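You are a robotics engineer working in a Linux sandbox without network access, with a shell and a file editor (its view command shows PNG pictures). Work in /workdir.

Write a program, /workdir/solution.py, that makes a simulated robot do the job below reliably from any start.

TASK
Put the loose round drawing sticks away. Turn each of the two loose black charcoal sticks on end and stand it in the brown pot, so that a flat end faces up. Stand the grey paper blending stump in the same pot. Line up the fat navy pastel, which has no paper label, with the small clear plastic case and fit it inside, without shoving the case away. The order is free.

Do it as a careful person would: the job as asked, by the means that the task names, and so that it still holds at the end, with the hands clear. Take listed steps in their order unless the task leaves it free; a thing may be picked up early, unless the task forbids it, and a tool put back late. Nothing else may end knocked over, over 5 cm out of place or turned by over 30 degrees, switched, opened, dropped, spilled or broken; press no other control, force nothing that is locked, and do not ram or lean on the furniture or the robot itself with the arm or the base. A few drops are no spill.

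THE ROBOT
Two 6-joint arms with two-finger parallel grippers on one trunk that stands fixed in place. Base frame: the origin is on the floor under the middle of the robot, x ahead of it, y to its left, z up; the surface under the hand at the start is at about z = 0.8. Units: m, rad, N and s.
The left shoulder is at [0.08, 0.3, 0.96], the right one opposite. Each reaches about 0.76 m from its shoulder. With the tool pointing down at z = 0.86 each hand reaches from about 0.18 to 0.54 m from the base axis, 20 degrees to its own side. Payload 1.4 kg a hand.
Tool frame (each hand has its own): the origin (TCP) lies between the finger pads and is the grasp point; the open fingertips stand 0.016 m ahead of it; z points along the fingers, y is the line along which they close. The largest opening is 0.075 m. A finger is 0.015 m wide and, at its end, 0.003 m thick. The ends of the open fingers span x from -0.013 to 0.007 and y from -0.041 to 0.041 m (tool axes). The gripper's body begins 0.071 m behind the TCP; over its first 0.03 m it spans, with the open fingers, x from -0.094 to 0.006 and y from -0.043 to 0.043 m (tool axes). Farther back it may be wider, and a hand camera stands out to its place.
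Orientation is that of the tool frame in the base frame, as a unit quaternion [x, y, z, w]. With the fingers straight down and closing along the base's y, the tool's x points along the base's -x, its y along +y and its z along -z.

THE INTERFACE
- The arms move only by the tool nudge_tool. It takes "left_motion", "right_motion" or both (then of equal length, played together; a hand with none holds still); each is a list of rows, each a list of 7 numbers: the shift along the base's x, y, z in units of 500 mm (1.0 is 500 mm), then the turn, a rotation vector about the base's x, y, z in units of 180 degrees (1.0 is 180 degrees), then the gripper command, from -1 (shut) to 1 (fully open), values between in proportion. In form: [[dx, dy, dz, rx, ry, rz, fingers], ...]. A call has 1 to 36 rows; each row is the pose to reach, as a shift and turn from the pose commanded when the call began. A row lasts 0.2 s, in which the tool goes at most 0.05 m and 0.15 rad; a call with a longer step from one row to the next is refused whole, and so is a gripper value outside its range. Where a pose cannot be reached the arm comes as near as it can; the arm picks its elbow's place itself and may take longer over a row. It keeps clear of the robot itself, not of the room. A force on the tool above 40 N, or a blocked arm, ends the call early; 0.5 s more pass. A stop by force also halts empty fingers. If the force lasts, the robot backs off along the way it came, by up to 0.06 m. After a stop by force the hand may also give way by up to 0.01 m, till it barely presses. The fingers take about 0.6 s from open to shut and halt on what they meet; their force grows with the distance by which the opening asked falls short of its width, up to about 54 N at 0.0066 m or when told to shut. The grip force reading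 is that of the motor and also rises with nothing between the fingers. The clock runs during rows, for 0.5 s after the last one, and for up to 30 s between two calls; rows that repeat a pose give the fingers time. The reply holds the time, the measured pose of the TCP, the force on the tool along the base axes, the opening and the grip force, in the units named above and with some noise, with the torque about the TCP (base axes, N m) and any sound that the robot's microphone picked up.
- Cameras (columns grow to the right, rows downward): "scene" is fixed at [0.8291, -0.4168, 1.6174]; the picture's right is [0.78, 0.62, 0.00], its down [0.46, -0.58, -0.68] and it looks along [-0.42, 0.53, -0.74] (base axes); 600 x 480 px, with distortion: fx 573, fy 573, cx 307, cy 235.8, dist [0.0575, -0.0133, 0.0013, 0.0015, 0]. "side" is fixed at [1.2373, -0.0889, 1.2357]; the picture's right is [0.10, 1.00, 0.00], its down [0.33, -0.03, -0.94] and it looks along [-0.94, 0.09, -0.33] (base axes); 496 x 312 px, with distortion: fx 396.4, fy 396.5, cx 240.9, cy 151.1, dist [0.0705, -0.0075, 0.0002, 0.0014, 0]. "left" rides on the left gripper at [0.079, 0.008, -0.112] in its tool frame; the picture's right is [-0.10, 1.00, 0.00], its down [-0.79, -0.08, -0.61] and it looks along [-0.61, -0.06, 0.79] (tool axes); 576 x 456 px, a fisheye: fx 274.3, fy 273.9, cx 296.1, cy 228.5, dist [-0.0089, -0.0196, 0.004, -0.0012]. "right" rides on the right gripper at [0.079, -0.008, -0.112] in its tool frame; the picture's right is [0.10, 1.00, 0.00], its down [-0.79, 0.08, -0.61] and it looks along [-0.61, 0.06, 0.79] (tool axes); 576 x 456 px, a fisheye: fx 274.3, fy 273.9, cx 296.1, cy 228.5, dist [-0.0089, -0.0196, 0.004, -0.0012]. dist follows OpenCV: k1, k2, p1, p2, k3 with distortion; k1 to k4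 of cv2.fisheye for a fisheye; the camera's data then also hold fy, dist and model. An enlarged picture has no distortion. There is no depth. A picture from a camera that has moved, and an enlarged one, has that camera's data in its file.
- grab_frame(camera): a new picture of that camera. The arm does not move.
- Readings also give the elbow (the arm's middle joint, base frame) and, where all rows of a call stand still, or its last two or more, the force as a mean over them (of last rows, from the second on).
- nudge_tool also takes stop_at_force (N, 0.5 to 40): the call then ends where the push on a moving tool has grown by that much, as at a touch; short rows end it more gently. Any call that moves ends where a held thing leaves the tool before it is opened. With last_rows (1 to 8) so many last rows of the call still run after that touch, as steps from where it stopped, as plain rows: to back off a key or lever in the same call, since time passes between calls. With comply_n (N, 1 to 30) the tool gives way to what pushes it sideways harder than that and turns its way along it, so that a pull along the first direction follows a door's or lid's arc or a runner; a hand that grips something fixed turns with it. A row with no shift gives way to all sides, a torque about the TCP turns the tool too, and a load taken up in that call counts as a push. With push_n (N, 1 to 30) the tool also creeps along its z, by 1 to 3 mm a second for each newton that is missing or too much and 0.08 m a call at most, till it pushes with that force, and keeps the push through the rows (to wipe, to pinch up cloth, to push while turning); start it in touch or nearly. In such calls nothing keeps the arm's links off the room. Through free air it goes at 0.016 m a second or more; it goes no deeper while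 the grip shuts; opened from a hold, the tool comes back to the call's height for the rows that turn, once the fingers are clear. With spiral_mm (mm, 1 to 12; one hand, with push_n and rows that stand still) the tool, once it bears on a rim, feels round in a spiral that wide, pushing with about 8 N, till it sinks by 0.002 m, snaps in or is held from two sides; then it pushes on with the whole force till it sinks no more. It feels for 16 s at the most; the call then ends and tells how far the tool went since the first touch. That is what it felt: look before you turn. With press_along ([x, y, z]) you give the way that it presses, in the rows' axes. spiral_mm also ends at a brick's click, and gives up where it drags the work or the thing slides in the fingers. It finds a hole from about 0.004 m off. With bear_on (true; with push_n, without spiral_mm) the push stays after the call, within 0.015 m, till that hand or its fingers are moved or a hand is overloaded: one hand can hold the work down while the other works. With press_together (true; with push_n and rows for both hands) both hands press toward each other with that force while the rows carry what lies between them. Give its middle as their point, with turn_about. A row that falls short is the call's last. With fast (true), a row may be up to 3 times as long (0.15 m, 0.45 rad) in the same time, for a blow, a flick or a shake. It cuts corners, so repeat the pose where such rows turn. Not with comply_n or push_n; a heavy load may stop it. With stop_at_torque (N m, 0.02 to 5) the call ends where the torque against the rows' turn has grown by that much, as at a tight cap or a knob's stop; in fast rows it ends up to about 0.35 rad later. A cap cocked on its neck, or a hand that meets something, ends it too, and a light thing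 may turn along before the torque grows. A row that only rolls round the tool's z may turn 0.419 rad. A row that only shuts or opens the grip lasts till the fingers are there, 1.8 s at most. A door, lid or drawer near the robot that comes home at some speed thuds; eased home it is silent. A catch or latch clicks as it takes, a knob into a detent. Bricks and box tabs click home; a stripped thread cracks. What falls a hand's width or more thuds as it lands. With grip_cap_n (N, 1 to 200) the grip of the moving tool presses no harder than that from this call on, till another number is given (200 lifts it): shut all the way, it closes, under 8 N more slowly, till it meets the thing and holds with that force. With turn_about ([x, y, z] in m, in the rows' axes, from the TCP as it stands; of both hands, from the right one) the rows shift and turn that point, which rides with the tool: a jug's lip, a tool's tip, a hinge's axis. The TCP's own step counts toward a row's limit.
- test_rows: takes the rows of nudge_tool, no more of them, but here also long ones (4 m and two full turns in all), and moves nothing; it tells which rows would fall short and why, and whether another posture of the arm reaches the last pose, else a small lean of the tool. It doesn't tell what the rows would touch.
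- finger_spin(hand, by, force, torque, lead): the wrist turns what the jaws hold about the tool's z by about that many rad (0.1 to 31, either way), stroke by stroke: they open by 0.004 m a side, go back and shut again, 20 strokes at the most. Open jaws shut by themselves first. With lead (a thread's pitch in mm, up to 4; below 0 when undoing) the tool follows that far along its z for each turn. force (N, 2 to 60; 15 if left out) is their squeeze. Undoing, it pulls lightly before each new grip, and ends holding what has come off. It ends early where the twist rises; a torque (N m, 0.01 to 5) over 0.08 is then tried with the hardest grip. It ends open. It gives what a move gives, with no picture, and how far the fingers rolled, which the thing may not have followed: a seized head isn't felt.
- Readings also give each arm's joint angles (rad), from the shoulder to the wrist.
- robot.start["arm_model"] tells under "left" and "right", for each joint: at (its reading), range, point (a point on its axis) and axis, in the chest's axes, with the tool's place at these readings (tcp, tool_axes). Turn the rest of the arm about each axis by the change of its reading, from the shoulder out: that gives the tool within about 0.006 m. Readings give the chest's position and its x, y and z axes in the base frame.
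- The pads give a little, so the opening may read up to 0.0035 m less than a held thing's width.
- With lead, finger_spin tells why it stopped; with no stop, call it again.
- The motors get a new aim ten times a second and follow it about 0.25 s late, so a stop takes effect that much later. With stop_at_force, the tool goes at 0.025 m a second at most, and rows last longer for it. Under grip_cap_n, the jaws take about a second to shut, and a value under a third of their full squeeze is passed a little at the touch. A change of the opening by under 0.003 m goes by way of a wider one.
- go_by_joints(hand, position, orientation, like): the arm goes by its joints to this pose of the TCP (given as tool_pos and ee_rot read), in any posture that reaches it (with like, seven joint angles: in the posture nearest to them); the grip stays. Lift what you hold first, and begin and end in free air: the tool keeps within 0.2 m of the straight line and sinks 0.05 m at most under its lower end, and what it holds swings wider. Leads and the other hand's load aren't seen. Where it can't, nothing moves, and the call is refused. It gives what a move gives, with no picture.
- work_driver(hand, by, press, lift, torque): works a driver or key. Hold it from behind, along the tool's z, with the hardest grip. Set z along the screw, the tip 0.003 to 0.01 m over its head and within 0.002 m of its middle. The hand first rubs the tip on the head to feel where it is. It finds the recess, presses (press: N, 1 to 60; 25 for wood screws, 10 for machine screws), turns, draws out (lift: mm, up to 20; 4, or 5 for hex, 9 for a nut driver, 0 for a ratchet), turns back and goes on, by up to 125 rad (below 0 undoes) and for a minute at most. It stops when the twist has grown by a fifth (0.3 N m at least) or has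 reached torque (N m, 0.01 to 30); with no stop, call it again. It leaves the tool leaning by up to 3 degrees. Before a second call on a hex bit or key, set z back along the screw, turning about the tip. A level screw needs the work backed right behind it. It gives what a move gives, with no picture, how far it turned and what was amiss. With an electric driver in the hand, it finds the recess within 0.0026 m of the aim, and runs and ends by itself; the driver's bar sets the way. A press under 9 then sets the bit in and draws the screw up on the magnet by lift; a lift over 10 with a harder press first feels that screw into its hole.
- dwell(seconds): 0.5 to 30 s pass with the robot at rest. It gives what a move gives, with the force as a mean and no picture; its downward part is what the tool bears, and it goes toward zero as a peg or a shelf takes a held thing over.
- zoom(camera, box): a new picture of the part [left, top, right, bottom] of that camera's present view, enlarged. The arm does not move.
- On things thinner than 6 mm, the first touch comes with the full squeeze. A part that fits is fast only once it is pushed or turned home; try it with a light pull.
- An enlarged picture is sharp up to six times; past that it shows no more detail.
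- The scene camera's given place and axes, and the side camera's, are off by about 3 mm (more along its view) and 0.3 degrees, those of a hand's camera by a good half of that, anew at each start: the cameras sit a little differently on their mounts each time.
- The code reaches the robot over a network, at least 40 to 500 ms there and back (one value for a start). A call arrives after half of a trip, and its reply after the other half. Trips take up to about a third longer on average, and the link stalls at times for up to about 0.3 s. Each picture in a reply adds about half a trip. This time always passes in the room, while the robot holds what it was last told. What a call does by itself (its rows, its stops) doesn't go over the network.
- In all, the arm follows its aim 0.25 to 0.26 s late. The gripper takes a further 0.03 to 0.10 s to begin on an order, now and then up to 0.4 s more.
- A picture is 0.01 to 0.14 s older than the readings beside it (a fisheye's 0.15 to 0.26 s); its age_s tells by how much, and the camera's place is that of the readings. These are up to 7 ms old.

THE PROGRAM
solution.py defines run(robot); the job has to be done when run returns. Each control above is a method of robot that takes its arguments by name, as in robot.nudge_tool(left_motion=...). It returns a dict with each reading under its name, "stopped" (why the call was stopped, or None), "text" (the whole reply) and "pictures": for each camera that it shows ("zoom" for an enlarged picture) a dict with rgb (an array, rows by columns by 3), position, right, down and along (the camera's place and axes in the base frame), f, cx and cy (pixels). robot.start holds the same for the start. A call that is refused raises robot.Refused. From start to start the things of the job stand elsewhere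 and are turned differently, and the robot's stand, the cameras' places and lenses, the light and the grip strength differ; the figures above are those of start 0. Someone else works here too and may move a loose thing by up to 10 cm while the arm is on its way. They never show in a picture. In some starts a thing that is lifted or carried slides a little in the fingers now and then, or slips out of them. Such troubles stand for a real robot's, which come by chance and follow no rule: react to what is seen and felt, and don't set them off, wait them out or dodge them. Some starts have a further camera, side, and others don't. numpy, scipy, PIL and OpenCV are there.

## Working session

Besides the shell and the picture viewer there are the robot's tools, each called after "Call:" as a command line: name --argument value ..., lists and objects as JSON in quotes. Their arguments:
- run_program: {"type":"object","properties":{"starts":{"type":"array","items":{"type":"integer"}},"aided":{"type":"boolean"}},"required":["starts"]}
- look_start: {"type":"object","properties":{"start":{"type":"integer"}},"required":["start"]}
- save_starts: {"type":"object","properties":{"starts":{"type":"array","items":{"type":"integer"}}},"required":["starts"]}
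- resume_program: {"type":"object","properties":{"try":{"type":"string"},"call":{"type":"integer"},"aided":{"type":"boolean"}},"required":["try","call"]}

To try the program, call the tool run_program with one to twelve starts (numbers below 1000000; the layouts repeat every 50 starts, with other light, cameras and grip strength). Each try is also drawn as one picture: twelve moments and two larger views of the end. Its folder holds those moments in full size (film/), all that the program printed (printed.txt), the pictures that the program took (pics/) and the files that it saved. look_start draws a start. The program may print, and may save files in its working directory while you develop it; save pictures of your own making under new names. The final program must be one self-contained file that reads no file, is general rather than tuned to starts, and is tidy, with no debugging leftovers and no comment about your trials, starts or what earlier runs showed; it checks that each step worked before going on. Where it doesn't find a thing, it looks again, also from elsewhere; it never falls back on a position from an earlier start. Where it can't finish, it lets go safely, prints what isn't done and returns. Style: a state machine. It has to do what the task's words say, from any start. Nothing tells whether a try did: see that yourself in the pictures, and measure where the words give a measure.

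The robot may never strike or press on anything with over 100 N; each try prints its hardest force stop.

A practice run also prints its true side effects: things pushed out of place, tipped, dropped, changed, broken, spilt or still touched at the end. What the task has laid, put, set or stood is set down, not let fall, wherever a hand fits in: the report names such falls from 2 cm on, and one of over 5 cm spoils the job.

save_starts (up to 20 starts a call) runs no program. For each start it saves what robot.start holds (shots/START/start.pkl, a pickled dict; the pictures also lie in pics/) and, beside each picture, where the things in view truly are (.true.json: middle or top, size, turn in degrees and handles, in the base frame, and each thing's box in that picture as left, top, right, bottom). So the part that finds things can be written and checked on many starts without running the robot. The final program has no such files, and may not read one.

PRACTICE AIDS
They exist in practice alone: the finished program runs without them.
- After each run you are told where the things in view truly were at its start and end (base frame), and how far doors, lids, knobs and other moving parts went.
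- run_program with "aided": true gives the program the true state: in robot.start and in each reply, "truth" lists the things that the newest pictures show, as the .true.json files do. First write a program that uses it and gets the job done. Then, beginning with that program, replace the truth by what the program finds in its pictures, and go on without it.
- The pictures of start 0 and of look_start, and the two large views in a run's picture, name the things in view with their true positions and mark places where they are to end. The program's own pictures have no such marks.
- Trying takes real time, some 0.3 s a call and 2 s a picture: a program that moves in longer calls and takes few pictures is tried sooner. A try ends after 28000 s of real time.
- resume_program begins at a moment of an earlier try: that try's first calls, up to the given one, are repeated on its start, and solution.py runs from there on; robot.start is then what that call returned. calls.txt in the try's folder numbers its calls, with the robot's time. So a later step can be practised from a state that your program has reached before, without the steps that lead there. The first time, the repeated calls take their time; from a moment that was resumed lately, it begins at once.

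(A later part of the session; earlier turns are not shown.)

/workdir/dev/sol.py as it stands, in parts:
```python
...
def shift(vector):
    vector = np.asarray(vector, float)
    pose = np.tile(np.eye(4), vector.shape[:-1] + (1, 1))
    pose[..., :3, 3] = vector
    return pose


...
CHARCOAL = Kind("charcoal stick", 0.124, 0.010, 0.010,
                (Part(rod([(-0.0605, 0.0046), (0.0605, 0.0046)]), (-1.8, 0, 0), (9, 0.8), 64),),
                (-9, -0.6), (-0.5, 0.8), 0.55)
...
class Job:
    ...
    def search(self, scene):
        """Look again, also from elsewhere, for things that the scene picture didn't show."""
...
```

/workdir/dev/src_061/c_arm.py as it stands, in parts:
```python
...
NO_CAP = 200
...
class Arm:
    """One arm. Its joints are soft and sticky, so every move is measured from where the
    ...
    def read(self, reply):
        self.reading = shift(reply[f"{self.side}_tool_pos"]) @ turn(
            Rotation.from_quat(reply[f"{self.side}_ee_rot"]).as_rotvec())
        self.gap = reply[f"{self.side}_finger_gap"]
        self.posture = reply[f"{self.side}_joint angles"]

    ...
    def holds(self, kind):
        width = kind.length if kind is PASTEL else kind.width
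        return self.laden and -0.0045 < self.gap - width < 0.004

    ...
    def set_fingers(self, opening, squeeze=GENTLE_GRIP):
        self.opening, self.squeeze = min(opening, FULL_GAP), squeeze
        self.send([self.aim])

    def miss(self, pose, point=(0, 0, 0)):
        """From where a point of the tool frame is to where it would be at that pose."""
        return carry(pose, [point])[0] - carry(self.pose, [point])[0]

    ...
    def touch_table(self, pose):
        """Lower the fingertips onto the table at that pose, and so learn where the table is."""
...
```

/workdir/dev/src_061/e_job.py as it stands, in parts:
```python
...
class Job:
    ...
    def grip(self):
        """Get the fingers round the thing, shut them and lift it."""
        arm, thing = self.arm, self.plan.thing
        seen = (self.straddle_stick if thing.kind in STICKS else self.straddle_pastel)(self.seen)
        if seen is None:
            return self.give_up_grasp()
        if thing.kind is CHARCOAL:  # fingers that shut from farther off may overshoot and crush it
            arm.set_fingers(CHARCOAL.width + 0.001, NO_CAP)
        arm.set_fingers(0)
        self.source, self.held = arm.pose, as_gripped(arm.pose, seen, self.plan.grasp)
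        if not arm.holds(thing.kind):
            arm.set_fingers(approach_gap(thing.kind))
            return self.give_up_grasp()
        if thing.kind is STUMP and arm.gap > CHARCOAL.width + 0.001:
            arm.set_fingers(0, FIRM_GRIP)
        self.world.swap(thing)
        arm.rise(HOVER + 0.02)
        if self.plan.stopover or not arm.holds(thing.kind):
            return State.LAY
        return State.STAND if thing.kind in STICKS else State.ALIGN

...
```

```bash
cd /workdir/runs && for d in 049* 05[0-3]*; do n=$(wc -l < $d/solution.py 2>/dev/null); if [ "$n" -lt 200 ]; then echo "=== $d"; tail -n +7 $d/solution.py | cut -c1-240; echo "--"; cut -c1-900 $d/printed.txt | head -14; fi; done | head -90; ls -d 049* 05[0-3]*
```

```text
=== 049_start233
    for a,b,cap in ((11,7.5,200),(11,7,200),(11,6.5,200),(11,6,200),(11.5,8,200),(12.5,7.5,200),(12.5,6.5,200),(10.6,7.4,200),(11,0,20),(10.6,0,20),(11,0,10),(11,7,20)):
        o=[];g=set()
        for i in range(14):
            go([rng.uniform(16,20)],200); g.add(f(go([a],200)))
            r=go([b],cap); o.append(f(r))
            if 'heard' in r['text']: print(a,b,cap,*o,'BROKE'); return
        print(a,b,cap,*g,':',*o)
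--
11 7.5 200 (10.5) (10.9) (11.2) : 36 36 15 37 11 15 35 12 12 15 12 15 34 12
11 7 200 (10.9) (11.2) (10.5) : 16 36 35 36 12 17 36 35 36 36 12 17 19 36
11 6.5 200 (10.9) (11.2) : 20 19 18 18 18 20 17 17 18 17 18 18 18 18
11 6 200 (10.9) (11.2) : 39 20 40 21 39 20 25 19 39 19 39 20 39 21
11.5 8 200 (11.9) (11.6) (10.9) (11.2) : 8 34 10 11 34 9 10 33 9 9 7 12 35 10
12.5 7.5 200 (12.9) (12.2) : 15 35 10 14 36 11 15 40 10 15 36 10 15 36
12.5 6.5 200 (12.9) (12.2) (11.9) : 20 19 18 19 18 18 18 18 18 18 18 18 17 18
10.6 7.4 200 (10.9) (10.5) (10.2) : 9 14 37 37 16 34 38 10 37 11 28 11 35 11
11 0 20 (10.9) (11.2) : 16 18 18 19 20 19 19 18 18 18 18 19 18 19
10.6 0 20 (11.2) 17 (10.9) (10.2) : 18 18 18 28 19 39 21 17 28 19 16 17 29 20
11 0 10 29 BROKE
=== 050_start317
    f=lambda r:'%.0f'%F(r) if F(r)>1 else '(%.1f)'%G(r)
    for a,b,cap,n in ((11,0,20,50),(11.2,0,20,15),(10.8,0,20,15),(11.4,0,20,15),(11,0,23,15)):
        o=[];g=set()
        for i in range(n):
            r=go([a],200); g.add(f(r))
            if 'heard' in r['text']: print(a,b,cap,*o,'BROKE first'); return
            r=go([b],cap); o.append(f(r))
            if 'heard' in r['text']: print(a,b,cap,*o,'BROKE'); return
            go([rng.uniform(31,37)],200)
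        print(a,b,cap,*g,':',*o)
--
11 0 20 (11.0) (10.8) (10.6) : 17 18 19 19 21 20 21 21 21 22 23 21 22 21 21 22 21 21 22 22 21 22 22 22 22 22 22 22 16 20 21 21 21 21 22 22 22 21 22 22 22 22 22 22 21 22 22 22 22 21
11.2 0 20 22 22 22 21 21 21 21 22 21 20 21 21 22 22 60 BROKE
=== 051_start317
    f=lambda r:'%.0f'%F(r) if F(r)>1 else '(%.1f)'%G(r)
    for a,b,cap,n in ((11,5,20,60),(11,6.5,20,30),(11,0,20,150)):
        o=[];g=set()
        for i in range(n):
            r=go([a],200); g.add(f(r))
            if 'heard' in r['text']: print(a,b,cap,*o,'BROKE first'); return
            r=go([b],cap); o.append(f(r))
            if 'heard' in r['text']: print(a,b,cap,*o,'BROKE'); return
            go([rng.uniform(31,37)],200)
        print(a,b,cap,*g,':',*o)
--
11 5 20 (11.0) (10.6) (10.8) : 17 18 19 17 18 19 20 20 20 20 21 21 20 22 22 22 21 21 21 22 21 22 22 23 22 22 22 23 22 22 22 21 23 22 22 21 22 22 22 21 21 22 22 21 22 21 21 22 21 22 21 22 22 23 23 22 22 22 22 22
11 6.5 20 22 22 22 22 22 22 22 21 22 22 22 23 23 22 22 22 23 (6.0) BROKE
=== 052_start233
    G=lambda r:1000*r[side+'_finger_gap']; F=lambda r:r[side+'_grasp_force']
    H=defaultdict(list); D=[]
    for i in range(260):
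        a=go([11],200)
        if 'heard' in a['text']: print('BROKE first',i); break
        r=go([0 if i%2 else 5],20); H['%.1f'%G(a)].append(F(r)); D.append((a['dt'],r['dt']))
        if F(r)>25 or F(r)<12 or 'heard' in r['text']: print(i,'start %.1f dt %.2f -> %.1f/%.0f dt %.2f'%(G(a),a['dt'],G(r),F(r),r['dt']),'BROKE' if 'heard' in r['text'] else '')
        if 'heard' in r['text']: break
        o=go([rng.uniform(31,37)],200)
        if 'heard' in o['text']: print('BROKE opening',i); break
    for k,v in sorted(H.items()): print(k,len(v),np.round(np.percentile(v,[0,10,50,90,100])))
    print('dt',np.round(np.percentile(D[1:],[0,10,50,90,97,100],axis=0).T,2))
--
10.9 1 [18. 18. 18. 18. 18.]
11.2 259 [15. 16. 17. 18. 18.]
dt [[1.   1.   1.   1.1  1.2  1.5 ]
 [0.8  1.   1.1  1.3  1.53 1.6 ]]
=== 053_start317
    G=lambda r:1000*r[side+'_finger_gap']; F=lambda r:r[side+'_grasp_force']
    H=defaultdict(list); D=[]
    for i in range(260):
        a=go([11],200)
        if 'heard' in a['text']: print('BROKE first',i); break
        r=go([0 if i%2 else 5],20); H['%.1f'%G(a)].append(F(r)); D.append((a['dt'],r['dt']))
        if F(r)>25 or F(r)<12 or 'heard' in r['text']: print(i,'start %.1f dt %.2f -> %.1f/%.0f dt %.2f'%(G(a),a['dt'],G(r),F(r),r['dt']),'BROKE' if 'heard' in r['text'] else '')
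        if 'heard' in r['text']: break
        o=go([rng.uniform(31,37)],200)
        if 'heard' in o['text']: print('BROKE opening',i); break
    for k,v in sorted(H.items()): print(k,len(v),np.round(np.percentile(v,[0,10,50,90,100])))
    print('dt',np.round(np.percentile(D[1:],[0,10,50,90,97,100],axis=0).T,2))
--
123 start 11.5 dt 1.10 -> 0.0/0 dt 1.30 
124 start 10.8 dt 1.00 -> 5.3/0 dt 1.10 
126 start 10.6 dt 1.10 -> 5.1/0 dt 1.00 
128 start 10.6 dt 1.10 -> 4.8/0 dt 1.00 
129 start 10.3 dt 1.10 -> 0.0/26 dt 1.10 
130 start 10.6 dt 1.10 -> 4.8/0 dt 1.00 
131 start 11.3 dt 1.10 -> 0.0/6 dt 1.30 
132 start 10.3 dt 1.10 -> 4.6/0 dt 1.10 
133 start 11.0 dt 1.00 -> 0.0/11 dt 1.30 
134 start 10.6 dt 1.10 -> 4.8/0 dt 1.00 
049_start233
050_start317
051_start317
052_start233
053_start317
```

```bash
cd /workdir && cat > solution.py <<'E'
import numpy as np
def run(robot):
    side='left'; rng=np.random.default_rng(1)
    def go(gaps,cap): 
        r=robot.nudge_tool(**{side+'_motion':[[0,0,0,0,0,0,2*g/75-1] for g in gaps]},grip_cap_n=cap)
        if 'heard' in r['text']: print(*o,'BROKE',gaps,cap,f(r)); raise SystemExit
        return r
    G=lambda r:1000*r[side+'_finger_gap']; F=lambda r:r[side+'_grasp_force']
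    f=lambda r:'%.1f/%.0f'%(G(r),F(r))
    try:
        for pre,n in ((16,14),(20,14),(34,14)):
            o=[]
            for i in range(n):
                go([pre],200); a=go([11],200); o.append('%.1f>%.0f'%(G(a),F(go([0],20))))
            print(pre,*o)
    except SystemExit: pass
E
cd runs && python3 - <<'E'
import glob,re,os,collections
import numpy as np
T=collections.defaultdict(list); M=collections.defaultdict(list)
for d in sorted(glob.glob('0[456]*')):
    if not os.path.exists(d+'/moves.txt') or not os.path.exists(d+'/log.txt'): continue
    mv={int(m.group(1)):l for l in open(d+'/moves.txt') if (m:=re.match(r'#(\d+) ',l))}
    f=[(int(m.group(1)),m.group(2),float(m.group(3))) for l in open(d+'/log.txt') if (m:=re.match(r'\s+fingers #(\d+) (\d+) gap ([\d.]+)',l))]
    for a,b in zip(f,f[1:]):
        if a[1]=='11' and b[1]=='0':
            g=int(re.search(r' G(\d+)',mv[b[0]]).group(1)); T[min(a[2],11.8)].append(g>25)
            M[min(int(np.linalg.norm([float(x) for x in re.search(r'got (\S+)',mv[a[0]]).group(1).split(',')])),8)].append(g>25)
print([(k,sum(v),len(v)) for k,v in sorted(T.items())]); print('drag',[(k,sum(v),len(v)) for k,v in sorted(M.items())])
E
```

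```text
[(10.4, 0, 1), (10.5, 0, 1), (10.6, 0, 3), (10.7, 0, 2), (10.8, 0, 20), (10.9, 2, 20), (11.0, 3, 9), (11.1, 2, 10), (11.2, 7, 16), (11.3, 4, 5), (11.4, 7, 7), (11.5, 6, 7), (11.6, 4, 4), (11.7, 3, 3), (11.8, 4, 4)]
drag [(0, 3, 3), (1, 3, 7), (2, 6, 19), (3, 8, 25), (4, 4, 8), (5, 2, 15), (6, 4, 14), (7, 5, 9), (8, 7, 12)]
```

Call:
resume_program --try "066_start740" --call 121 --aided true

```text
start 740: the program ran to its end; ended at 236 s after 3 calls; force stops 0; side effects: charcoal broken; bit~0/7 is still touched; picture: runs/070_start740/film.png
truly, at the start (base frame, m): charcoal stick middle [0.54, 0.156, 0.805], turned 93.0 degrees; brush water pot middle [0.785, 0.153, 0.842], turned -88.0 degrees; charcoal stick middle [0.429, 0.03, 0.805], turned -173.0 degrees; paper blending stump middle [0.335, 0.209, 0.807], turned 60.0 degrees; fat pastel middle [0.361, -0.094, 0.811], turned 17.0 degrees; clear case top [0.489, -0.223, 0.804], turned 22.0 degrees; clear pastel case middle [0.489, -0.223, 0.813], turned 22.0 degrees; blue working pastel middle [0.644, 0.299, 0.812], turned -7.0 degrees; square pastel middle [0.61, -0.454, 0.815], turned -90.0 degrees; pastel dish middle [0.65, 0.28, 0.807], turned -94.0 degrees; green working pastel middle [0.644, 0.227, 0.812], turned -7.0 degrees; red working pastel middle [0.656, 0.335, 0.812], turned -1.0 degrees; yellow working pastel middle [0.656, 0.263, 0.812], turned -1.0 degrees; square pastel middle [0.63, -0.5, 0.815], turned -90.0 degrees; square pastel middle [0.61, -0.548, 0.815], turned -89.0 degrees; square pastel middle [0.63, -0.548, 0.814], turned -90.0 degrees
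truly, at the end (base frame, m): charcoal stick middle [0.8, 0.165, 0.863], turned 20.0 degrees; brush water pot middle [0.785, 0.153, 0.842], turned -88.0 degrees; charcoal stick middle [7.855, -188.551, -60.0], turned -105.0 degrees; paper blending stump middle [0.772, 0.133, 0.875], turned 42.0 degrees; fat pastel middle [0.361, -0.094, 0.811], turned 17.0 degrees; clear case top [0.489, -0.223, 0.804], turned 22.0 degrees; green working pastel middle [0.644, 0.227, 0.812], turned -7.0 degrees; yellow working pastel middle [0.656, 0.263, 0.812], turned -1.0 degrees; pastel dish middle [0.65, 0.28, 0.807], turned -94.0 degrees; clear pastel case middle [0.489, -0.223, 0.813], turned 22.0 degrees; blue working pastel middle [0.644, 0.299, 0.812], turned -7.0 degrees; red working pastel middle [0.656, 0.335, 0.812], turned -1.0 degrees; thick pastel middle [0.775, 0.27, 0.809], turned -70.0 degrees; square pastel middle [0.61, -0.454, 0.815], turned -90.0 degrees; square pastel middle [0.61, -0.501, 0.815], turned -90.0 degrees; square pastel middle [0.63, -0.454, 0.815], turned -89.0 degrees
BROKE [0] 20 5.1/14
```

```bash
cd /workdir && cp dev/good_061.py solution.py
```

```text
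(no output)
```

```bash
cd /workdir && cat > dev/x1.py <<'E'
import numpy as np
def run(robot):
    side='left'; rng=np.random.default_rng(1); o=[]
    def go(gaps,cap): 
        r=robot.nudge_tool(**{side+'_motion':[[0,0,0,0,0,0,2*g/75-1] for g in gaps]},grip_cap_n=cap)
        if 'heard' in r['text']: print(*o,'BROKE',gaps,cap,f(r)); raise SystemExit
        return r
    G=lambda r:1000*r[side+'_finger_gap']; F=lambda r:r[side+'_grasp_force']
    f=lambda r:'%.1f/%.0f'%(G(r),F(r))
    try:
        for a,b,cap,n in VARIANTS:
            o=['|',a,b,cap,':']
            for i in range(n):
                go([rng.uniform(31,37)],200)
                if a: o.append('%.1f>'%G(go([a],200)))
                else: o.append('')
                o[-1]+='%.0f'%F(go([b],cap))
            print(*o)
    except SystemExit: pass
E
(cat dev/x1.py; echo "VARIANTS=[(11,0,26,30),(11,0,30,30),(11,0,23,30),(0,0,26,30),(11,6.5,200,30),(11,0,20,30)]") > solution.py
```

```text
(no output)
```

Call:
resume_program --try "066_start740" --call 121 --aided true

```text
start 740: the program ran to its end; ended at 240 s after 6 calls; force stops 0; side effects: charcoal broken; bit~0/0 is still touched; bit~0/7 is still touched; picture: runs/071_start740/film.png
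truly, at the start (base frame, m): charcoal stick middle [0.54, 0.156, 0.805], turned 93.0 degrees; brush water pot middle [0.785, 0.153, 0.842], turned -88.0 degrees; charcoal stick middle [0.429, 0.03, 0.805], turned -173.0 degrees; paper blending stump middle [0.335, 0.209, 0.807], turned 60.0 degrees; fat pastel middle [0.361, -0.094, 0.811], turned 17.0 degrees; clear case top [0.489, -0.223, 0.804], turned 22.0 degrees; clear pastel case middle [0.489, -0.223, 0.813], turned 22.0 degrees; blue working pastel middle [0.644, 0.299, 0.812], turned -7.0 degrees; square pastel middle [0.61, -0.454, 0.815], turned -90.0 degrees; pastel dish middle [0.65, 0.28, 0.807], turned -94.0 degrees; green working pastel middle [0.644, 0.227, 0.812], turned -7.0 degrees; red working pastel middle [0.656, 0.335, 0.812], turned -1.0 degrees; yellow working pastel middle [0.656, 0.263, 0.812], turned -1.0 degrees; square pastel middle [0.63, -0.5, 0.815], turned -90.0 degrees; square pastel middle [0.61, -0.548, 0.815], turned -89.0 degrees; square pastel middle [0.63, -0.548, 0.814], turned -90.0 degrees
truly, at the end (base frame, m): charcoal stick middle [0.8, 0.165, 0.863], turned 20.0 degrees; brush water pot middle [0.785, 0.153, 0.842], turned -88.0 degrees; charcoal stick middle [7.854, -188.551, -60.002], turned -104.0 degrees; paper blending stump middle [0.772, 0.133, 0.875], turned 42.0 degrees; fat pastel middle [0.361, -0.094, 0.811], turned 17.0 degrees; clear case top [0.489, -0.223, 0.804], turned 22.0 degrees; green working pastel middle [0.644, 0.227, 0.812], turned -7.0 degrees; yellow working pastel middle [0.656, 0.263, 0.812], turned -1.0 degrees; pastel dish middle [0.65, 0.28, 0.807], turned -94.0 degrees; clear pastel case middle [0.489, -0.223, 0.813],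 turned 22.0 degrees; blue working pastel middle [0.644, 0.299, 0.812], turned -7.0 degrees; red working pastel middle [0.656, 0.335, 0.812], turned -1.0 degrees; thick pastel middle [0.775, 0.27, 0.809], turned -70.0 degrees; square pastel middle [0.61, -0.454, 0.815], turned -90.0 degrees; square pastel middle [0.61, -0.501, 0.815], turned -90.0 degrees; square pastel middle [0.63, -0.454, 0.815], turned -89.0 degrees
| 11 0 26 : 11.4>36 10.8> BROKE [0] 26 6.6/26
```

```bash
cd /workdir && cp dev/good_061.py solution.py
```

```text
(no output)
```

```bash
cd /workdir && cat > dev/x2.py <<'E'
import numpy as np
def run(robot):
    side='left'; rng=np.random.default_rng(1); o=[]
    def go(gaps,cap): 
        r=robot.nudge_tool(**{side+'_motion':[[0,0,0,0,0,0,2*g/75-1] for g in gaps]},grip_cap_n=cap)
        if 'heard' in r['text']: print(*o,'BROKE',gaps,cap,f(r)); raise SystemExit
        return r
    G=lambda r:1000*r[side+'_finger_gap']; F=lambda r:r[side+'_grasp_force']
    f=lambda r:'%.1f/%.0f'%(G(r),F(r))
    try:
        for pre,a,b,cap,n in VARIANTS:
            o=['|',pre,a,b,cap,':']
            for i in range(n):
                go([pre+rng.uniform(-2,2)],200)
                g=G(go([a],200)); o.append('%.1f'%g)
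                if g<11.05: o[-1]+='>%.0f'%F(go([b],cap))
            print(*o)
    except SystemExit: pass
E
(cat dev/x2.py; echo "VARIANTS=[(34,11,0,20,50),(18,11,0,20,50)]") > solution.py
```

```text
(no output)
```

Call:
resume_program --try "066_start740" --call 121 --aided true

```text
start 740: the program ran to its end; ended at 240 s after 5 calls; force stops 0; side effects: charcoal broken; bit~0/0 is still touched; bit~0/4 is still touched; picture: runs/072_start740/film.png
truly, at the start (base frame, m): charcoal stick middle [0.54, 0.156, 0.805], turned 93.0 degrees; brush water pot middle [0.785, 0.153, 0.842], turned -88.0 degrees; charcoal stick middle [0.429, 0.03, 0.805], turned -173.0 degrees; paper blending stump middle [0.335, 0.209, 0.807], turned 60.0 degrees; fat pastel middle [0.361, -0.094, 0.811], turned 17.0 degrees; clear case top [0.489, -0.223, 0.804], turned 22.0 degrees; clear pastel case middle [0.489, -0.223, 0.813], turned 22.0 degrees; blue working pastel middle [0.644, 0.299, 0.812], turned -7.0 degrees; square pastel middle [0.61, -0.454, 0.815], turned -90.0 degrees; pastel dish middle [0.65, 0.28, 0.807], turned -94.0 degrees; green working pastel middle [0.644, 0.227, 0.812], turned -7.0 degrees; red working pastel middle [0.656, 0.335, 0.812], turned -1.0 degrees; yellow working pastel middle [0.656, 0.263, 0.812], turned -1.0 degrees; square pastel middle [0.63, -0.5, 0.815], turned -90.0 degrees; square pastel middle [0.61, -0.548, 0.815], turned -89.0 degrees; square pastel middle [0.63, -0.548, 0.814], turned -90.0 degrees
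truly, at the end (base frame, m): charcoal stick middle [0.8, 0.165, 0.863], turned 20.0 degrees; brush water pot middle [0.785, 0.153, 0.842], turned -88.0 degrees; charcoal stick middle [7.851, -188.55, -59.995], turned -105.0 degrees; paper blending stump middle [0.772, 0.133, 0.875], turned 42.0 degrees; fat pastel middle [0.361, -0.094, 0.811], turned 17.0 degrees; clear case top [0.489, -0.223, 0.804], turned 22.0 degrees; green working pastel middle [0.644, 0.227, 0.812], turned -7.0 degrees; yellow working pastel middle [0.656, 0.263, 0.812], turned -1.0 degrees; pastel dish middle [0.65, 0.28, 0.807], turned -94.0 degrees; clear pastel case middle [0.489, -0.223, 0.813], turned 22.0 degrees; blue working pastel middle [0.644, 0.299, 0.812], turned -7.0 degrees; red working pastel middle [0.656, 0.335, 0.812], turned -1.0 degrees; thick pastel middle [0.775, 0.27, 0.809], turned -70.0 degrees; square pastel middle [0.61, -0.454, 0.815], turned -90.0 degrees; square pastel middle [0.61, -0.501, 0.815], turned -90.0 degrees; square pastel middle [0.63, -0.454, 0.815], turned -89.0 degrees
| 34 11 0 20 : 11.4 9.3 BROKE [0] 20 4.5/20
```

```bash
cd /workdir && cp dev/good_061.py solution.py
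```

```text
(no output)
```

```bash
cd /workdir && (cat dev/x1.py; echo "VARIANTS=[(13,0,20,25),(12,0,20,25),(0,0,20,25),(12.5,6.5,200,25)]") > solution.py
```

```text
(no output)
```

Call:
resume_program --try "066_start740" --call 121

```text
start 740: the program ran to its end; ended at 249 s after 15 calls; force stops 0; side effects: charcoal broken; bit~0/0 is still touched; bit~0/4 is still touched; picture: runs/073_start740/film.png
truly, at the start (base frame, m): charcoal stick middle [0.54, 0.156, 0.805], turned 93.0 degrees; brush water pot middle [0.785, 0.153, 0.842], turned -88.0 degrees; charcoal stick middle [0.429, 0.03, 0.805], turned -173.0 degrees; paper blending stump middle [0.335, 0.209, 0.807], turned 60.0 degrees; fat pastel middle [0.361, -0.094, 0.811], turned 17.0 degrees; clear case top [0.489, -0.223, 0.804], turned 22.0 degrees; clear pastel case middle [0.489, -0.223, 0.813], turned 22.0 degrees; blue working pastel middle [0.644, 0.299, 0.812], turned -7.0 degrees; square pastel middle [0.61, -0.454, 0.815], turned -90.0 degrees; pastel dish middle [0.65, 0.28, 0.807], turned -94.0 degrees; green working pastel middle [0.644, 0.227, 0.812], turned -7.0 degrees; red working pastel middle [0.656, 0.335, 0.812], turned -1.0 degrees; yellow working pastel middle [0.656, 0.263, 0.812], turned -1.0 degrees; square pastel middle [0.63, -0.5, 0.815], turned -90.0 degrees; square pastel middle [0.61, -0.548, 0.815], turned -89.0 degrees; square pastel middle [0.63, -0.548, 0.814], turned -90.0 degrees
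truly, at the end (base frame, m): charcoal stick middle [0.8, 0.165, 0.863], turned 20.0 degrees; brush water pot middle [0.785, 0.153, 0.842], turned -88.0 degrees; charcoal stick middle [7.852, -188.55, -59.995], turned -104.0 degrees; paper blending stump middle [0.772, 0.133, 0.875], turned 42.0 degrees; fat pastel middle [0.361, -0.094, 0.811], turned 17.0 degrees; clear case top [0.489, -0.223, 0.804], turned 22.0 degrees; green working pastel middle [0.644, 0.227, 0.812], turned -7.0 degrees; yellow working pastel middle [0.656, 0.263, 0.812], turned -1.0 degrees; pastel dish middle [0.65, 0.28, 0.807], turned -94.0 degrees; clear pastel case middle [0.489, -0.223, 0.813], turned 22.0 degrees; blue working pastel middle [0.644, 0.299, 0.812], turned -7.0 degrees; red working pastel middle [0.656, 0.335, 0.812], turned -1.0 degrees; thick pastel middle [0.775, 0.27, 0.809], turned -70.0 degrees; square pastel middle [0.61, -0.454, 0.815], turned -90.0 degrees; square pastel middle [0.61, -0.501, 0.815], turned -90.0 degrees; square pastel middle [0.63, -0.454, 0.815], turned -89.0 degrees
| 13 0 20 : 13.5>22 12.9>26 12.9>23 12.9>30 12.9> BROKE [0] 20 4.5/12
```

```bash
cd /workdir && (cat dev/x1.py; echo "VARIANTS=[(12.5,6.5,200,25),(12,6,200,25),(0,0,20,25)]") > solution.py
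```

```text
(no output)
```

Call:
resume_program --try "066_start740" --call 121

```text
start 740: the program ran to its end; ended at 237 s after 4 calls; force stops 0; side effects: charcoal broken; picture: runs/074_start740/film.png
truly, at the start (base frame, m): charcoal stick middle [0.54, 0.156, 0.805], turned 93.0 degrees; brush water pot middle [0.785, 0.153, 0.842], turned -88.0 degrees; charcoal stick middle [0.429, 0.03, 0.805], turned -173.0 degrees; paper blending stump middle [0.335, 0.209, 0.807], turned 60.0 degrees; fat pastel middle [0.361, -0.094, 0.811], turned 17.0 degrees; clear case top [0.489, -0.223, 0.804], turned 22.0 degrees; clear pastel case middle [0.489, -0.223, 0.813], turned 22.0 degrees; blue working pastel middle [0.644, 0.299, 0.812], turned -7.0 degrees; square pastel middle [0.61, -0.454, 0.815], turned -90.0 degrees; pastel dish middle [0.65, 0.28, 0.807], turned -94.0 degrees; green working pastel middle [0.644, 0.227, 0.812], turned -7.0 degrees; red working pastel middle [0.656, 0.335, 0.812], turned -1.0 degrees; yellow working pastel middle [0.656, 0.263, 0.812], turned -1.0 degrees; square pastel middle [0.63, -0.5, 0.815], turned -90.0 degrees; square pastel middle [0.61, -0.548, 0.815], turned -89.0 degrees; square pastel middle [0.63, -0.548, 0.814], turned -90.0 degrees
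truly, at the end (base frame, m): charcoal stick middle [0.8, 0.165, 0.863], turned 20.0 degrees; brush water pot middle [0.785, 0.153, 0.842], turned -88.0 degrees; charcoal stick middle [7.854, -188.551, -60.003], turned -105.0 degrees; paper blending stump middle [0.772, 0.133, 0.875], turned 42.0 degrees; fat pastel middle [0.361, -0.094, 0.811], turned 17.0 degrees; clear case top [0.489, -0.223, 0.804], turned 22.0 degrees; green working pastel middle [0.644, 0.227, 0.812], turned -7.0 degrees; yellow working pastel middle [0.656, 0.263, 0.812], turned -1.0 degrees; pastel dish middle [0.65, 0.28, 0.807], turned -94.0 degrees; clear pastel case middle [0.489, -0.223, 0.813], turned 22.0 degrees; blue working pastel middle [0.644, 0.299, 0.812], turned -7.0 degrees; red working pastel middle [0.656, 0.335, 0.812], turned -1.0 degrees; thick pastel middle [0.775, 0.27, 0.809], turned -70.0 degrees; square pastel middle [0.61, -0.454, 0.815], turned -90.0 degrees; square pastel middle [0.61, -0.501, 0.815], turned -90.0 degrees; square pastel middle [0.63, -0.454, 0.815], turned -89.0 degrees
| 12.5 6.5 200 : 12.6>37 BROKE [36.70278217795561] 200 36.0/0
```

```bash
cd /workdir && cp dev/good_061.py solution.py
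```

```text
(no output)
```

```bash
cd /workdir && (cat dev/x1.py; echo "VARIANTS=[(11,0,20,30),(0,0,20,25)]") > solution.py
```

```text
(no output)
```

Call:
resume_program --try "066_start740" --call 18

```text
start 740: the program ran to its end; ended at 212 s after 140 calls; force stops 0; side effects: charcoal is still touched; picture: runs/075_start740/film.png
truly, at the start (base frame, m): charcoal stick middle [0.54, 0.156, 0.805], turned 93.0 degrees; brush water pot middle [0.785, 0.153, 0.842], turned -88.0 degrees; charcoal stick middle [0.429, 0.03, 0.805], turned -173.0 degrees; paper blending stump middle [0.335, 0.209, 0.807], turned 60.0 degrees; fat pastel middle [0.361, -0.094, 0.811], turned 17.0 degrees; clear case top [0.489, -0.223, 0.804], turned 22.0 degrees; clear pastel case middle [0.489, -0.223, 0.813], turned 22.0 degrees; blue working pastel middle [0.644, 0.299, 0.812], turned -7.0 degrees; square pastel middle [0.61, -0.454, 0.815], turned -90.0 degrees; pastel dish middle [0.65, 0.28, 0.807], turned -94.0 degrees; green working pastel middle [0.644, 0.227, 0.812], turned -7.0 degrees; red working pastel middle [0.656, 0.335, 0.812], turned -1.0 degrees; yellow working pastel middle [0.656, 0.263, 0.812], turned -1.0 degrees; square pastel middle [0.63, -0.5, 0.815], turned -90.0 degrees; square pastel middle [0.61, -0.548, 0.815], turned -89.0 degrees; square pastel middle [0.63, -0.548, 0.814], turned -90.0 degrees
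truly, at the end (base frame, m): charcoal stick middle [0.55, 0.143, 0.805], turned 93.0 degrees; brush water pot middle [0.785, 0.153, 0.842], turned -88.0 degrees; charcoal stick middle [0.429, 0.03, 0.805], turned -173.0 degrees; paper blending stump middle [0.335, 0.209, 0.807], turned 60.0 degrees; fat pastel middle [0.361, -0.094, 0.811], turned 17.0 degrees; clear case top [0.489, -0.223, 0.804], turned 22.0 degrees; green working pastel middle [0.645, 0.227, 0.812], turned -7.0 degrees; yellow working pastel middle [0.657, 0.263, 0.812], turned -1.0 degrees; pastel dish middle [0.651, 0.281, 0.807], turned -93.0 degrees; blue working pastel middle [0.645, 0.299, 0.812], turned -7.0 degrees; red working pastel middle [0.657, 0.335, 0.812], turned 0.0 degrees; thick pastel middle [0.775, 0.27, 0.809], turned -70.0 degrees; sanguine pastel pencil middle [0.69, 0.47, 0.804], turned -2.0 degrees; eraser middle [0.8, 0.37, 0.806], turned -60.0 degrees; indigo pastel pencil middle [0.69, 0.505, 0.804], turned 2.0 degrees; clear pastel case middle [0.489, -0.223, 0.813], turned 22.0 degrees
| 11 0 20 : 11.4>38 11.1>19 11.1>16 11.1>16 11.1>18 11.1>19 10.8>20 11.1>18 10.8>19 10.8>19 10.8>20 10.8>20 10.8>20 10.8>20 11.1>18 10.8>19 10.8>20 10.8>21 10.8>22 10.8>20 10.8>21 10.8>20 10.8>20 10.8>19 10.8>19 11.1>17 11.1>19 10.8>19 10.8>19 11.1>18
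| 0 0 20 : 32 24 27 17 21 37 35 36 35 17 19 34 26 40 18 34 35 19 35 39 25 37 36 17 24
```

```bash
cd /workdir && cat > solution.py <<'E'
import numpy as np
def run(robot):
    for side in ('right','left'):
        def go(gaps,cap,dz=0):
            return robot.nudge_tool(**{side+'_motion':[[0,0,dz*(i+1)/len(gaps),0,0,0,2*g/75-1] for i,g in enumerate(gaps)]},grip_cap_n=cap)
        f=lambda r:'%.1f/%.0f'%(1000*r[side+'_finger_gap'],r[side+'_grasp_force'])
        if side=='left': go([34]*4,200,0.12)
        for a in (16,13,12,11,10,9,7):
            print(side,a,*[(go([30],200),f(go([a],200)))[1] for _ in range(5)],'|',*[f(go([a]*k,200)) for k in (1,2,3)],'|',*[f(robot.dwell(seconds=0.5+0.1*k)) for k in range(4)])
E
```

```text
(no output)
```

Call:
resume_program --try "066_start740" --call 18

```text
start 740: the program ran to its end; ended at 290 s after 239 calls; force stops 0; side effects: none; picture: runs/076_start740/film.png
truly, at the start (base frame, m): charcoal stick middle [0.54, 0.156, 0.805], turned 93.0 degrees; brush water pot middle [0.785, 0.153, 0.842], turned -88.0 degrees; charcoal stick middle [0.429, 0.03, 0.805], turned -173.0 degrees; paper blending stump middle [0.335, 0.209, 0.807], turned 60.0 degrees; fat pastel middle [0.361, -0.094, 0.811], turned 17.0 degrees; clear case top [0.489, -0.223, 0.804], turned 22.0 degrees; clear pastel case middle [0.489, -0.223, 0.813], turned 22.0 degrees; blue working pastel middle [0.644, 0.299, 0.812], turned -7.0 degrees; square pastel middle [0.61, -0.454, 0.815], turned -90.0 degrees; pastel dish middle [0.65, 0.28, 0.807], turned -94.0 degrees; green working pastel middle [0.644, 0.227, 0.812], turned -7.0 degrees; red working pastel middle [0.656, 0.335, 0.812], turned -1.0 degrees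; yellow working pastel middle [0.656, 0.263, 0.812], turned -1.0 degrees; square pastel middle [0.63, -0.5, 0.815], turned -90.0 degrees; square pastel middle [0.61, -0.548, 0.815], turned -89.0 degrees; square pastel middle [0.63, -0.548, 0.814], turned -90.0 degrees
truly, at the end (base frame, m): charcoal stick middle [0.54, 0.156, 0.805], turned 93.0 degrees; brush water pot middle [0.785, 0.153, 0.842], turned -88.0 degrees; charcoal stick middle [0.429, 0.03, 0.805], turned -173.0 degrees; paper blending stump middle [0.335, 0.209, 0.807], turned 60.0 degrees; fat pastel middle [0.361, -0.094, 0.811], turned 17.0 degrees; clear case top [0.489, -0.223, 0.804], turned 22.0 degrees; green working pastel middle [0.644, 0.227, 0.812], turned -7.0 degrees; yellow working pastel middle [0.656, 0.263, 0.812], turned -1.0 degrees; pastel dish middle [0.65, 0.28, 0.807], turned -94.0 degrees; blue working pastel middle [0.644, 0.299, 0.812], turned -7.0 degrees; red working pastel middle [0.656, 0.335, 0.812], turned -1.0 degrees; thick pastel middle [0.775, 0.27, 0.809], turned -70.0 degrees; sanguine pastel pencil middle [0.69, 0.47, 0.804], turned -2.0 degrees; eraser middle [0.8, 0.37, 0.806], turned -60.0 degrees; indigo pastel pencil middle [0.69, 0.505, 0.804], turned 2.0 degrees; clear pastel case middle [0.489, -0.223, 0.813], turned 22.0 degrees
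right 16 16.5/0 16.5/0 16.5/0 16.5/0 16.5/0 | 16.5/0 16.5/0 16.5/0 | 16.5/0 16.5/0 16.5/0 16.5/0
right 13 13.5/0 13.5/0 13.5/0 13.5/0 13.5/0 | 13.5/0 13.5/0 13.5/0 | 13.5/0 13.5/0 13.5/0 13.5/0
right 12 12.3/0 12.3/0 12.3/0 12.3/0 12.3/0 | 12.3/0 12.3/0 12.3/0 | 12.3/0 12.3/0 12.3/0 12.3/0
right 11 11.4/0 11.4/0 11.4/0 11.4/0 11.4/0 | 11.4/0 11.4/0 11.4/0 | 11.4/0 11.4/0 11.4/0 11.4/0
right 10 10.5/0 10.5/0 10.5/0 10.5/0 10.5/0 | 10.5/0 10.5/0 10.5/0 | 10.5/0 10.5/0 10.5/0 10.5/0
right 9 8.7/0 9.6/0 9.3/0 8.4/0 8.7/0 | 8.7/0 8.7/0 8.7/0 | 8.7/0 8.7/0 8.7/0 8.7/0
right 7 7.5/0 6.9/0 7.5/0 7.2/0 6.3/0 | 6.3/0 6.3/0 6.3/0 | 6.3/0 6.3/0 6.3/0 6.3/0
left 16 16.2/0 16.2/0 16.2/0 16.2/0 16.2/0 | 16.2/0 16.2/0 16.2/0 | 16.2/0 16.2/0 16.2/0 16.2/0
left 13 13.2/0 13.2/0 13.2/0 13.2/0 13.2/0 | 13.2/0 13.2/0 13.2/0 | 13.2/0 13.2/0 13.2/0 13.2/0
left 12 12.3/0 12.3/0 12.3/0 12.3/0 12.3/0 | 12.3/0 12.3/0 12.3/0 | 12.3/0 12.3/0 12.3/0 12.3/0
left 11 11.1/0 11.1/0 11.1/0 11.1/0 11.1/0 | 11.1/0 11.1/0 11.1/0 | 11.1/0 11.1/0 11.1/0 11.1/0
left 10 10.2/0 10.2/0 10.2/0 10.2/0 10.2/0 | 10.2/0 10.2/0 10.2/0 | 10.2/0 10.2/0 10.2/0 10.2/0
left 9 8.4/0 9.0/0 9.9/0 9.9/0 9.9/0 | 9.9/0 9.9/0 9.9/0 | 9.9/0 9.9/0 9.9/0 9.9/0
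left 7 7.8/0 7.5/0 7.2/0 6.6/0 6.9/0 | 6.9/0 6.9/0 6.9/0 | 6.9/0 6.9/0 6.9/0 6.9/0
```

```bash
cd /workdir && cp dev/good_061.py solution.py
```

```text
(no output)
```

```bash
cd /workdir && python3 - <<'E'
p='src/c_arm.py'; s=open(p).read()
old='''    def miss(self, pose, point=(0, 0, 0)):
'''
new='''    def close_in(self, width):
        """Halt the fingers just short of a thin, brittle thing: shutting from any farther or
        nearer, they overshoot the cap. The table's friction may hold them back at first."""
        opening = width + 0.001
        for attempt in range(4):
            if attempt:
                self.set_fingers(width + 0.005, NO_CAP)
            self.set_fingers(opening, NO_CAP)
            if 0.0001 < self.gap - width < 0.00105:
                break
            opening = width + np.clip(opening + 0.0007 - self.gap, 0.0002, 0.001)

    def miss(self, pose, point=(0, 0, 0)):
'''
assert old in s; open(p,'w').write(s.replace(old,new))
p='src/e_job.py'; s=open(p).read()
old='''        if thing.kind is CHARCOAL:  # fingers that shut from farther off may overshoot and crush it
            arm.set_fingers(CHARCOAL.width + 0.001, NO_CAP)
'''
new='''        if thing.kind is CHARCOAL:
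            arm.close_in(CHARCOAL.width)
'''
assert old in s; open(p,'w').write(s.replace(old,new))
E
cat > dev/x3.py <<'E'
def cycles(robot,arm,n):
    rng=np.random.default_rng(2); o=[]; last={}
    nt=robot.nudge_tool
    class R:
        Refused=robot.Refused; grab_frame=robot.grab_frame
        def nudge_tool(s,**k):
            r=nt(**k); last['F']=r[arm.side+'_grasp_force']
            if 'heard' in r['text']: print(*o,'BROKE',arm.opening,r[arm.side+'_finger_gap']); raise SystemExit
            return r
    arm.robot=R(); sf=arm.set_fingers
    def logged(op,*a):
        sf(op,*a)
        if 0<op<0.013: o[-1]+='%.1f,'%(1000*arm.gap)
    arm.set_fingers=logged
    try:
        for i in range(n):
            o.append(''); arm.close_in(0.01); arm.set_fingers(0); o[-1]=o[-1][:-1]+'>%.0f'%last['F']
            if not arm.holds(CHARCOAL): o.append('LOST'); break
            pose=arm.pose; arm.set_fingers(0.034)
            if i==0: axes=pose[:3,:3].copy()
            pose[:3,:3]=axes
            arm.touch_table(shift(pose[:3,1]*rng.uniform(-0.004,0.004))@pose)
        print(*o)
    except SystemExit: pass
E
cat src/[a-z]_*.py dev/x3.py > solution.py; cat >> solution.py <<'E'
def run(robot):
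    st=dict(robot.start); st['pictures']={'left':robot.grab_frame(camera='left')['pictures']['left']}
    class W: start=st
    arm=Arm(W,'left'); arm.opening=0.034; arm.misread=0.0008
    cycles(robot,arm,40)
E
```

```text
(no output)
```

Call:
resume_program --try "066_start740" --call 118

```text
start 740: the program ran to its end; ended at 413 s after 146 calls; force stops 0; side effects: charcoal broken; bit~0/0 is still touched; picture: runs/077_start740/film.png
truly, at the start (base frame, m): charcoal stick middle [0.54, 0.156, 0.805], turned 93.0 degrees; brush water pot middle [0.785, 0.153, 0.842], turned -88.0 degrees; charcoal stick middle [0.429, 0.03, 0.805], turned -173.0 degrees; paper blending stump middle [0.335, 0.209, 0.807], turned 60.0 degrees; fat pastel middle [0.361, -0.094, 0.811], turned 17.0 degrees; clear case top [0.489, -0.223, 0.804], turned 22.0 degrees; clear pastel case middle [0.489, -0.223, 0.813], turned 22.0 degrees; blue working pastel middle [0.644, 0.299, 0.812], turned -7.0 degrees; square pastel middle [0.61, -0.454, 0.815], turned -90.0 degrees; pastel dish middle [0.65, 0.28, 0.807], turned -94.0 degrees; green working pastel middle [0.644, 0.227, 0.812], turned -7.0 degrees; red working pastel middle [0.656, 0.335, 0.812], turned -1.0 degrees; yellow working pastel middle [0.656, 0.263, 0.812], turned -1.0 degrees; square pastel middle [0.63, -0.5, 0.815], turned -90.0 degrees; square pastel middle [0.61, -0.548, 0.815], turned -89.0 degrees; square pastel middle [0.63, -0.548, 0.814], turned -90.0 degrees
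truly, at the end (base frame, m): charcoal stick middle [0.8, 0.164, 0.863], turned 18.0 degrees; brush water pot middle [0.785, 0.153, 0.842], turned -88.0 degrees; charcoal stick middle [7.855, -188.551, -59.998], turned -104.0 degrees; paper blending stump middle [0.839, -0.012, 0.807], turned 13.0 degrees; fat pastel middle [0.361, -0.094, 0.811], turned 17.0 degrees; clear case top [0.489, -0.223, 0.804], turned 22.0 degrees; green working pastel middle [0.644, 0.227, 0.812], turned -7.0 degrees; yellow working pastel middle [0.656, 0.263, 0.812], turned -1.0 degrees; pastel dish middle [0.65, 0.28, 0.807], turned -94.0 degrees; clear pastel case middle [0.489, -0.223, 0.813], turned 22.0 degrees; blue working pastel middle [0.644, 0.299, 0.812], turned -7.0 degrees; red working pastel middle [0.656, 0.335, 0.812], turned -1.0 degrees; thick pastel middle [0.775, 0.27, 0.809], turned -70.0 degrees; square pastel middle [0.61, -0.454, 0.815], turned -90.0 degrees; square pastel middle [0.61, -0.501, 0.815], turned -90.0 degrees; square pastel middle [0.63, -0.454, 0.815], turned -89.0 degrees
11.4,10.2>28 11.4,10.8>21 11.7,10.5>24 11.4,9.0,11.4,11.1>19 11.4,11.4,10.8>20 11.4,10.8>20 11.1,10.5>25 11.1,11.1,10.2>26 11.1,11.1,10.2>26 10.8>20 11.1,11.1,9.9,11.1>17 11.4,10.2>28 11.1,11.1,9.9,11.1>18 11.4,10.2>27 11.4,10.2>28 11.7,10.5>24 11.4,9.9,9.3,11.1>17 11.4, BROKE 0.010299999999999998 0.0048
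```

```bash
cd /workdir && cp dev/good_061.py solution.py
```

```text
(no output)
```

```bash
cd /workdir && md5sum solution.py dev/good_061.py && ls runs | tail -5 && wc -l src/*.py && diff -r src dev/src_061; cat dev/x3.py; cat dev/build.sh
```

```text
e6346909a438a6b490450ff3738a7b96  solution.py
e6346909a438a6b490450ff3738a7b96  dev/good_061.py
073_start740
074_start740
075_start740
076_start740
077_start740
   75 src/a_head.py
  392 src/b_vision.py
  328 src/c_arm.py
  265 src/d_plan.py
  534 src/e_job.py
 1594 total
diff -r src/c_arm.py dev/src_061/c_arm.py
217,228d216
<     def close_in(self, width):
<         """Halt the fingers just short of a thin, brittle thing: shutting from any farther or
<         nearer, they overshoot the cap. The table's friction may hold them back at first."""
<         opening = width + 0.001
<         for attempt in range(4):
<             if attempt:
<                 self.set_fingers(width + 0.005, NO_CAP)
<             self.set_fingers(opening, NO_CAP)
<             if 0.0001 < self.gap - width < 0.00105:
<                 break
<             opening = width + np.clip(opening + 0.0007 - self.gap, 0.0002, 0.001)
< 
diff -r src/d_plan.py dev/src_061/d_plan.py
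118,122c118
<     tips = carry(poses, finger_points(gap)[:, 1])
<     overhang = np.minimum(shortfall(tips[..., 0].min(-1) - world.edge, 0.012), 3)
<     if thing.kind in STICKS:  # a fingertip beyond the edge catches on it unless it is raised
<         span = tips[..., 1, :] - tips[..., 0, :]
<         overhang = overhang * (1 + shortfall(-np.sign(span[..., 0]) * span[..., 2], 0.008))
---
>     inward = carry(poses, finger_points(gap)[:, 1])[..., 0].min(-1) - world.edge
126c122
<             + 3 * overhang)
---
>             + np.minimum(3 * shortfall(inward, 0.012), 9))
diff -r src/e_job.py dev/src_061/e_job.py
341,342c341,342
<         if thing.kind is CHARCOAL:
<             arm.close_in(CHARCOAL.width)
---
>         if thing.kind is CHARCOAL:  # fingers that shut from farther off may overshoot and crush it
>             arm.set_fingers(CHARCOAL.width + 0.001, NO_CAP)
def cycles(robot,arm,n):
    rng=np.random.default_rng(2); o=[]; last={}
    nt=robot.nudge_tool
    class R:
        Refused=robot.Refused; grab_frame=robot.grab_frame
        def nudge_tool(s,**k):
            r=nt(**k); last['F']=r[arm.side+'_grasp_force']
            if 'heard' in r['text']: print(*o,'BROKE',arm.opening,r[arm.side+'_finger_gap']); raise SystemExit
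            return r
    arm.robot=R(); sf=arm.set_fingers
    def logged(op,*a):
        sf(op,*a)
        if 0<op<0.013: o[-1]+='%.1f,'%(1000*arm.gap)
    arm.set_fingers=logged
    try:
        for i in range(n):
            o.append(''); arm.close_in(0.01); arm.set_fingers(0); o[-1]=o[-1][:-1]+'>%.0f'%last['F']
            if not arm.holds(CHARCOAL): o.append('LOST'); break
            pose=arm.pose; arm.set_fingers(0.034)
            if i==0: axes=pose[:3,:3].copy()
            pose[:3,:3]=axes
            arm.touch_table(shift(pose[:3,1]*rng.uniform(-0.004,0.004))@pose)
        print(*o)
    except SystemExit: pass
cd /workdir; cat src/[a-z]_*.py > dev/sol.py
if [ "$1" = final ]; then cp dev/sol.py solution.py; else cat dev/sol.py dev/hook.py > solution.py; fi
```

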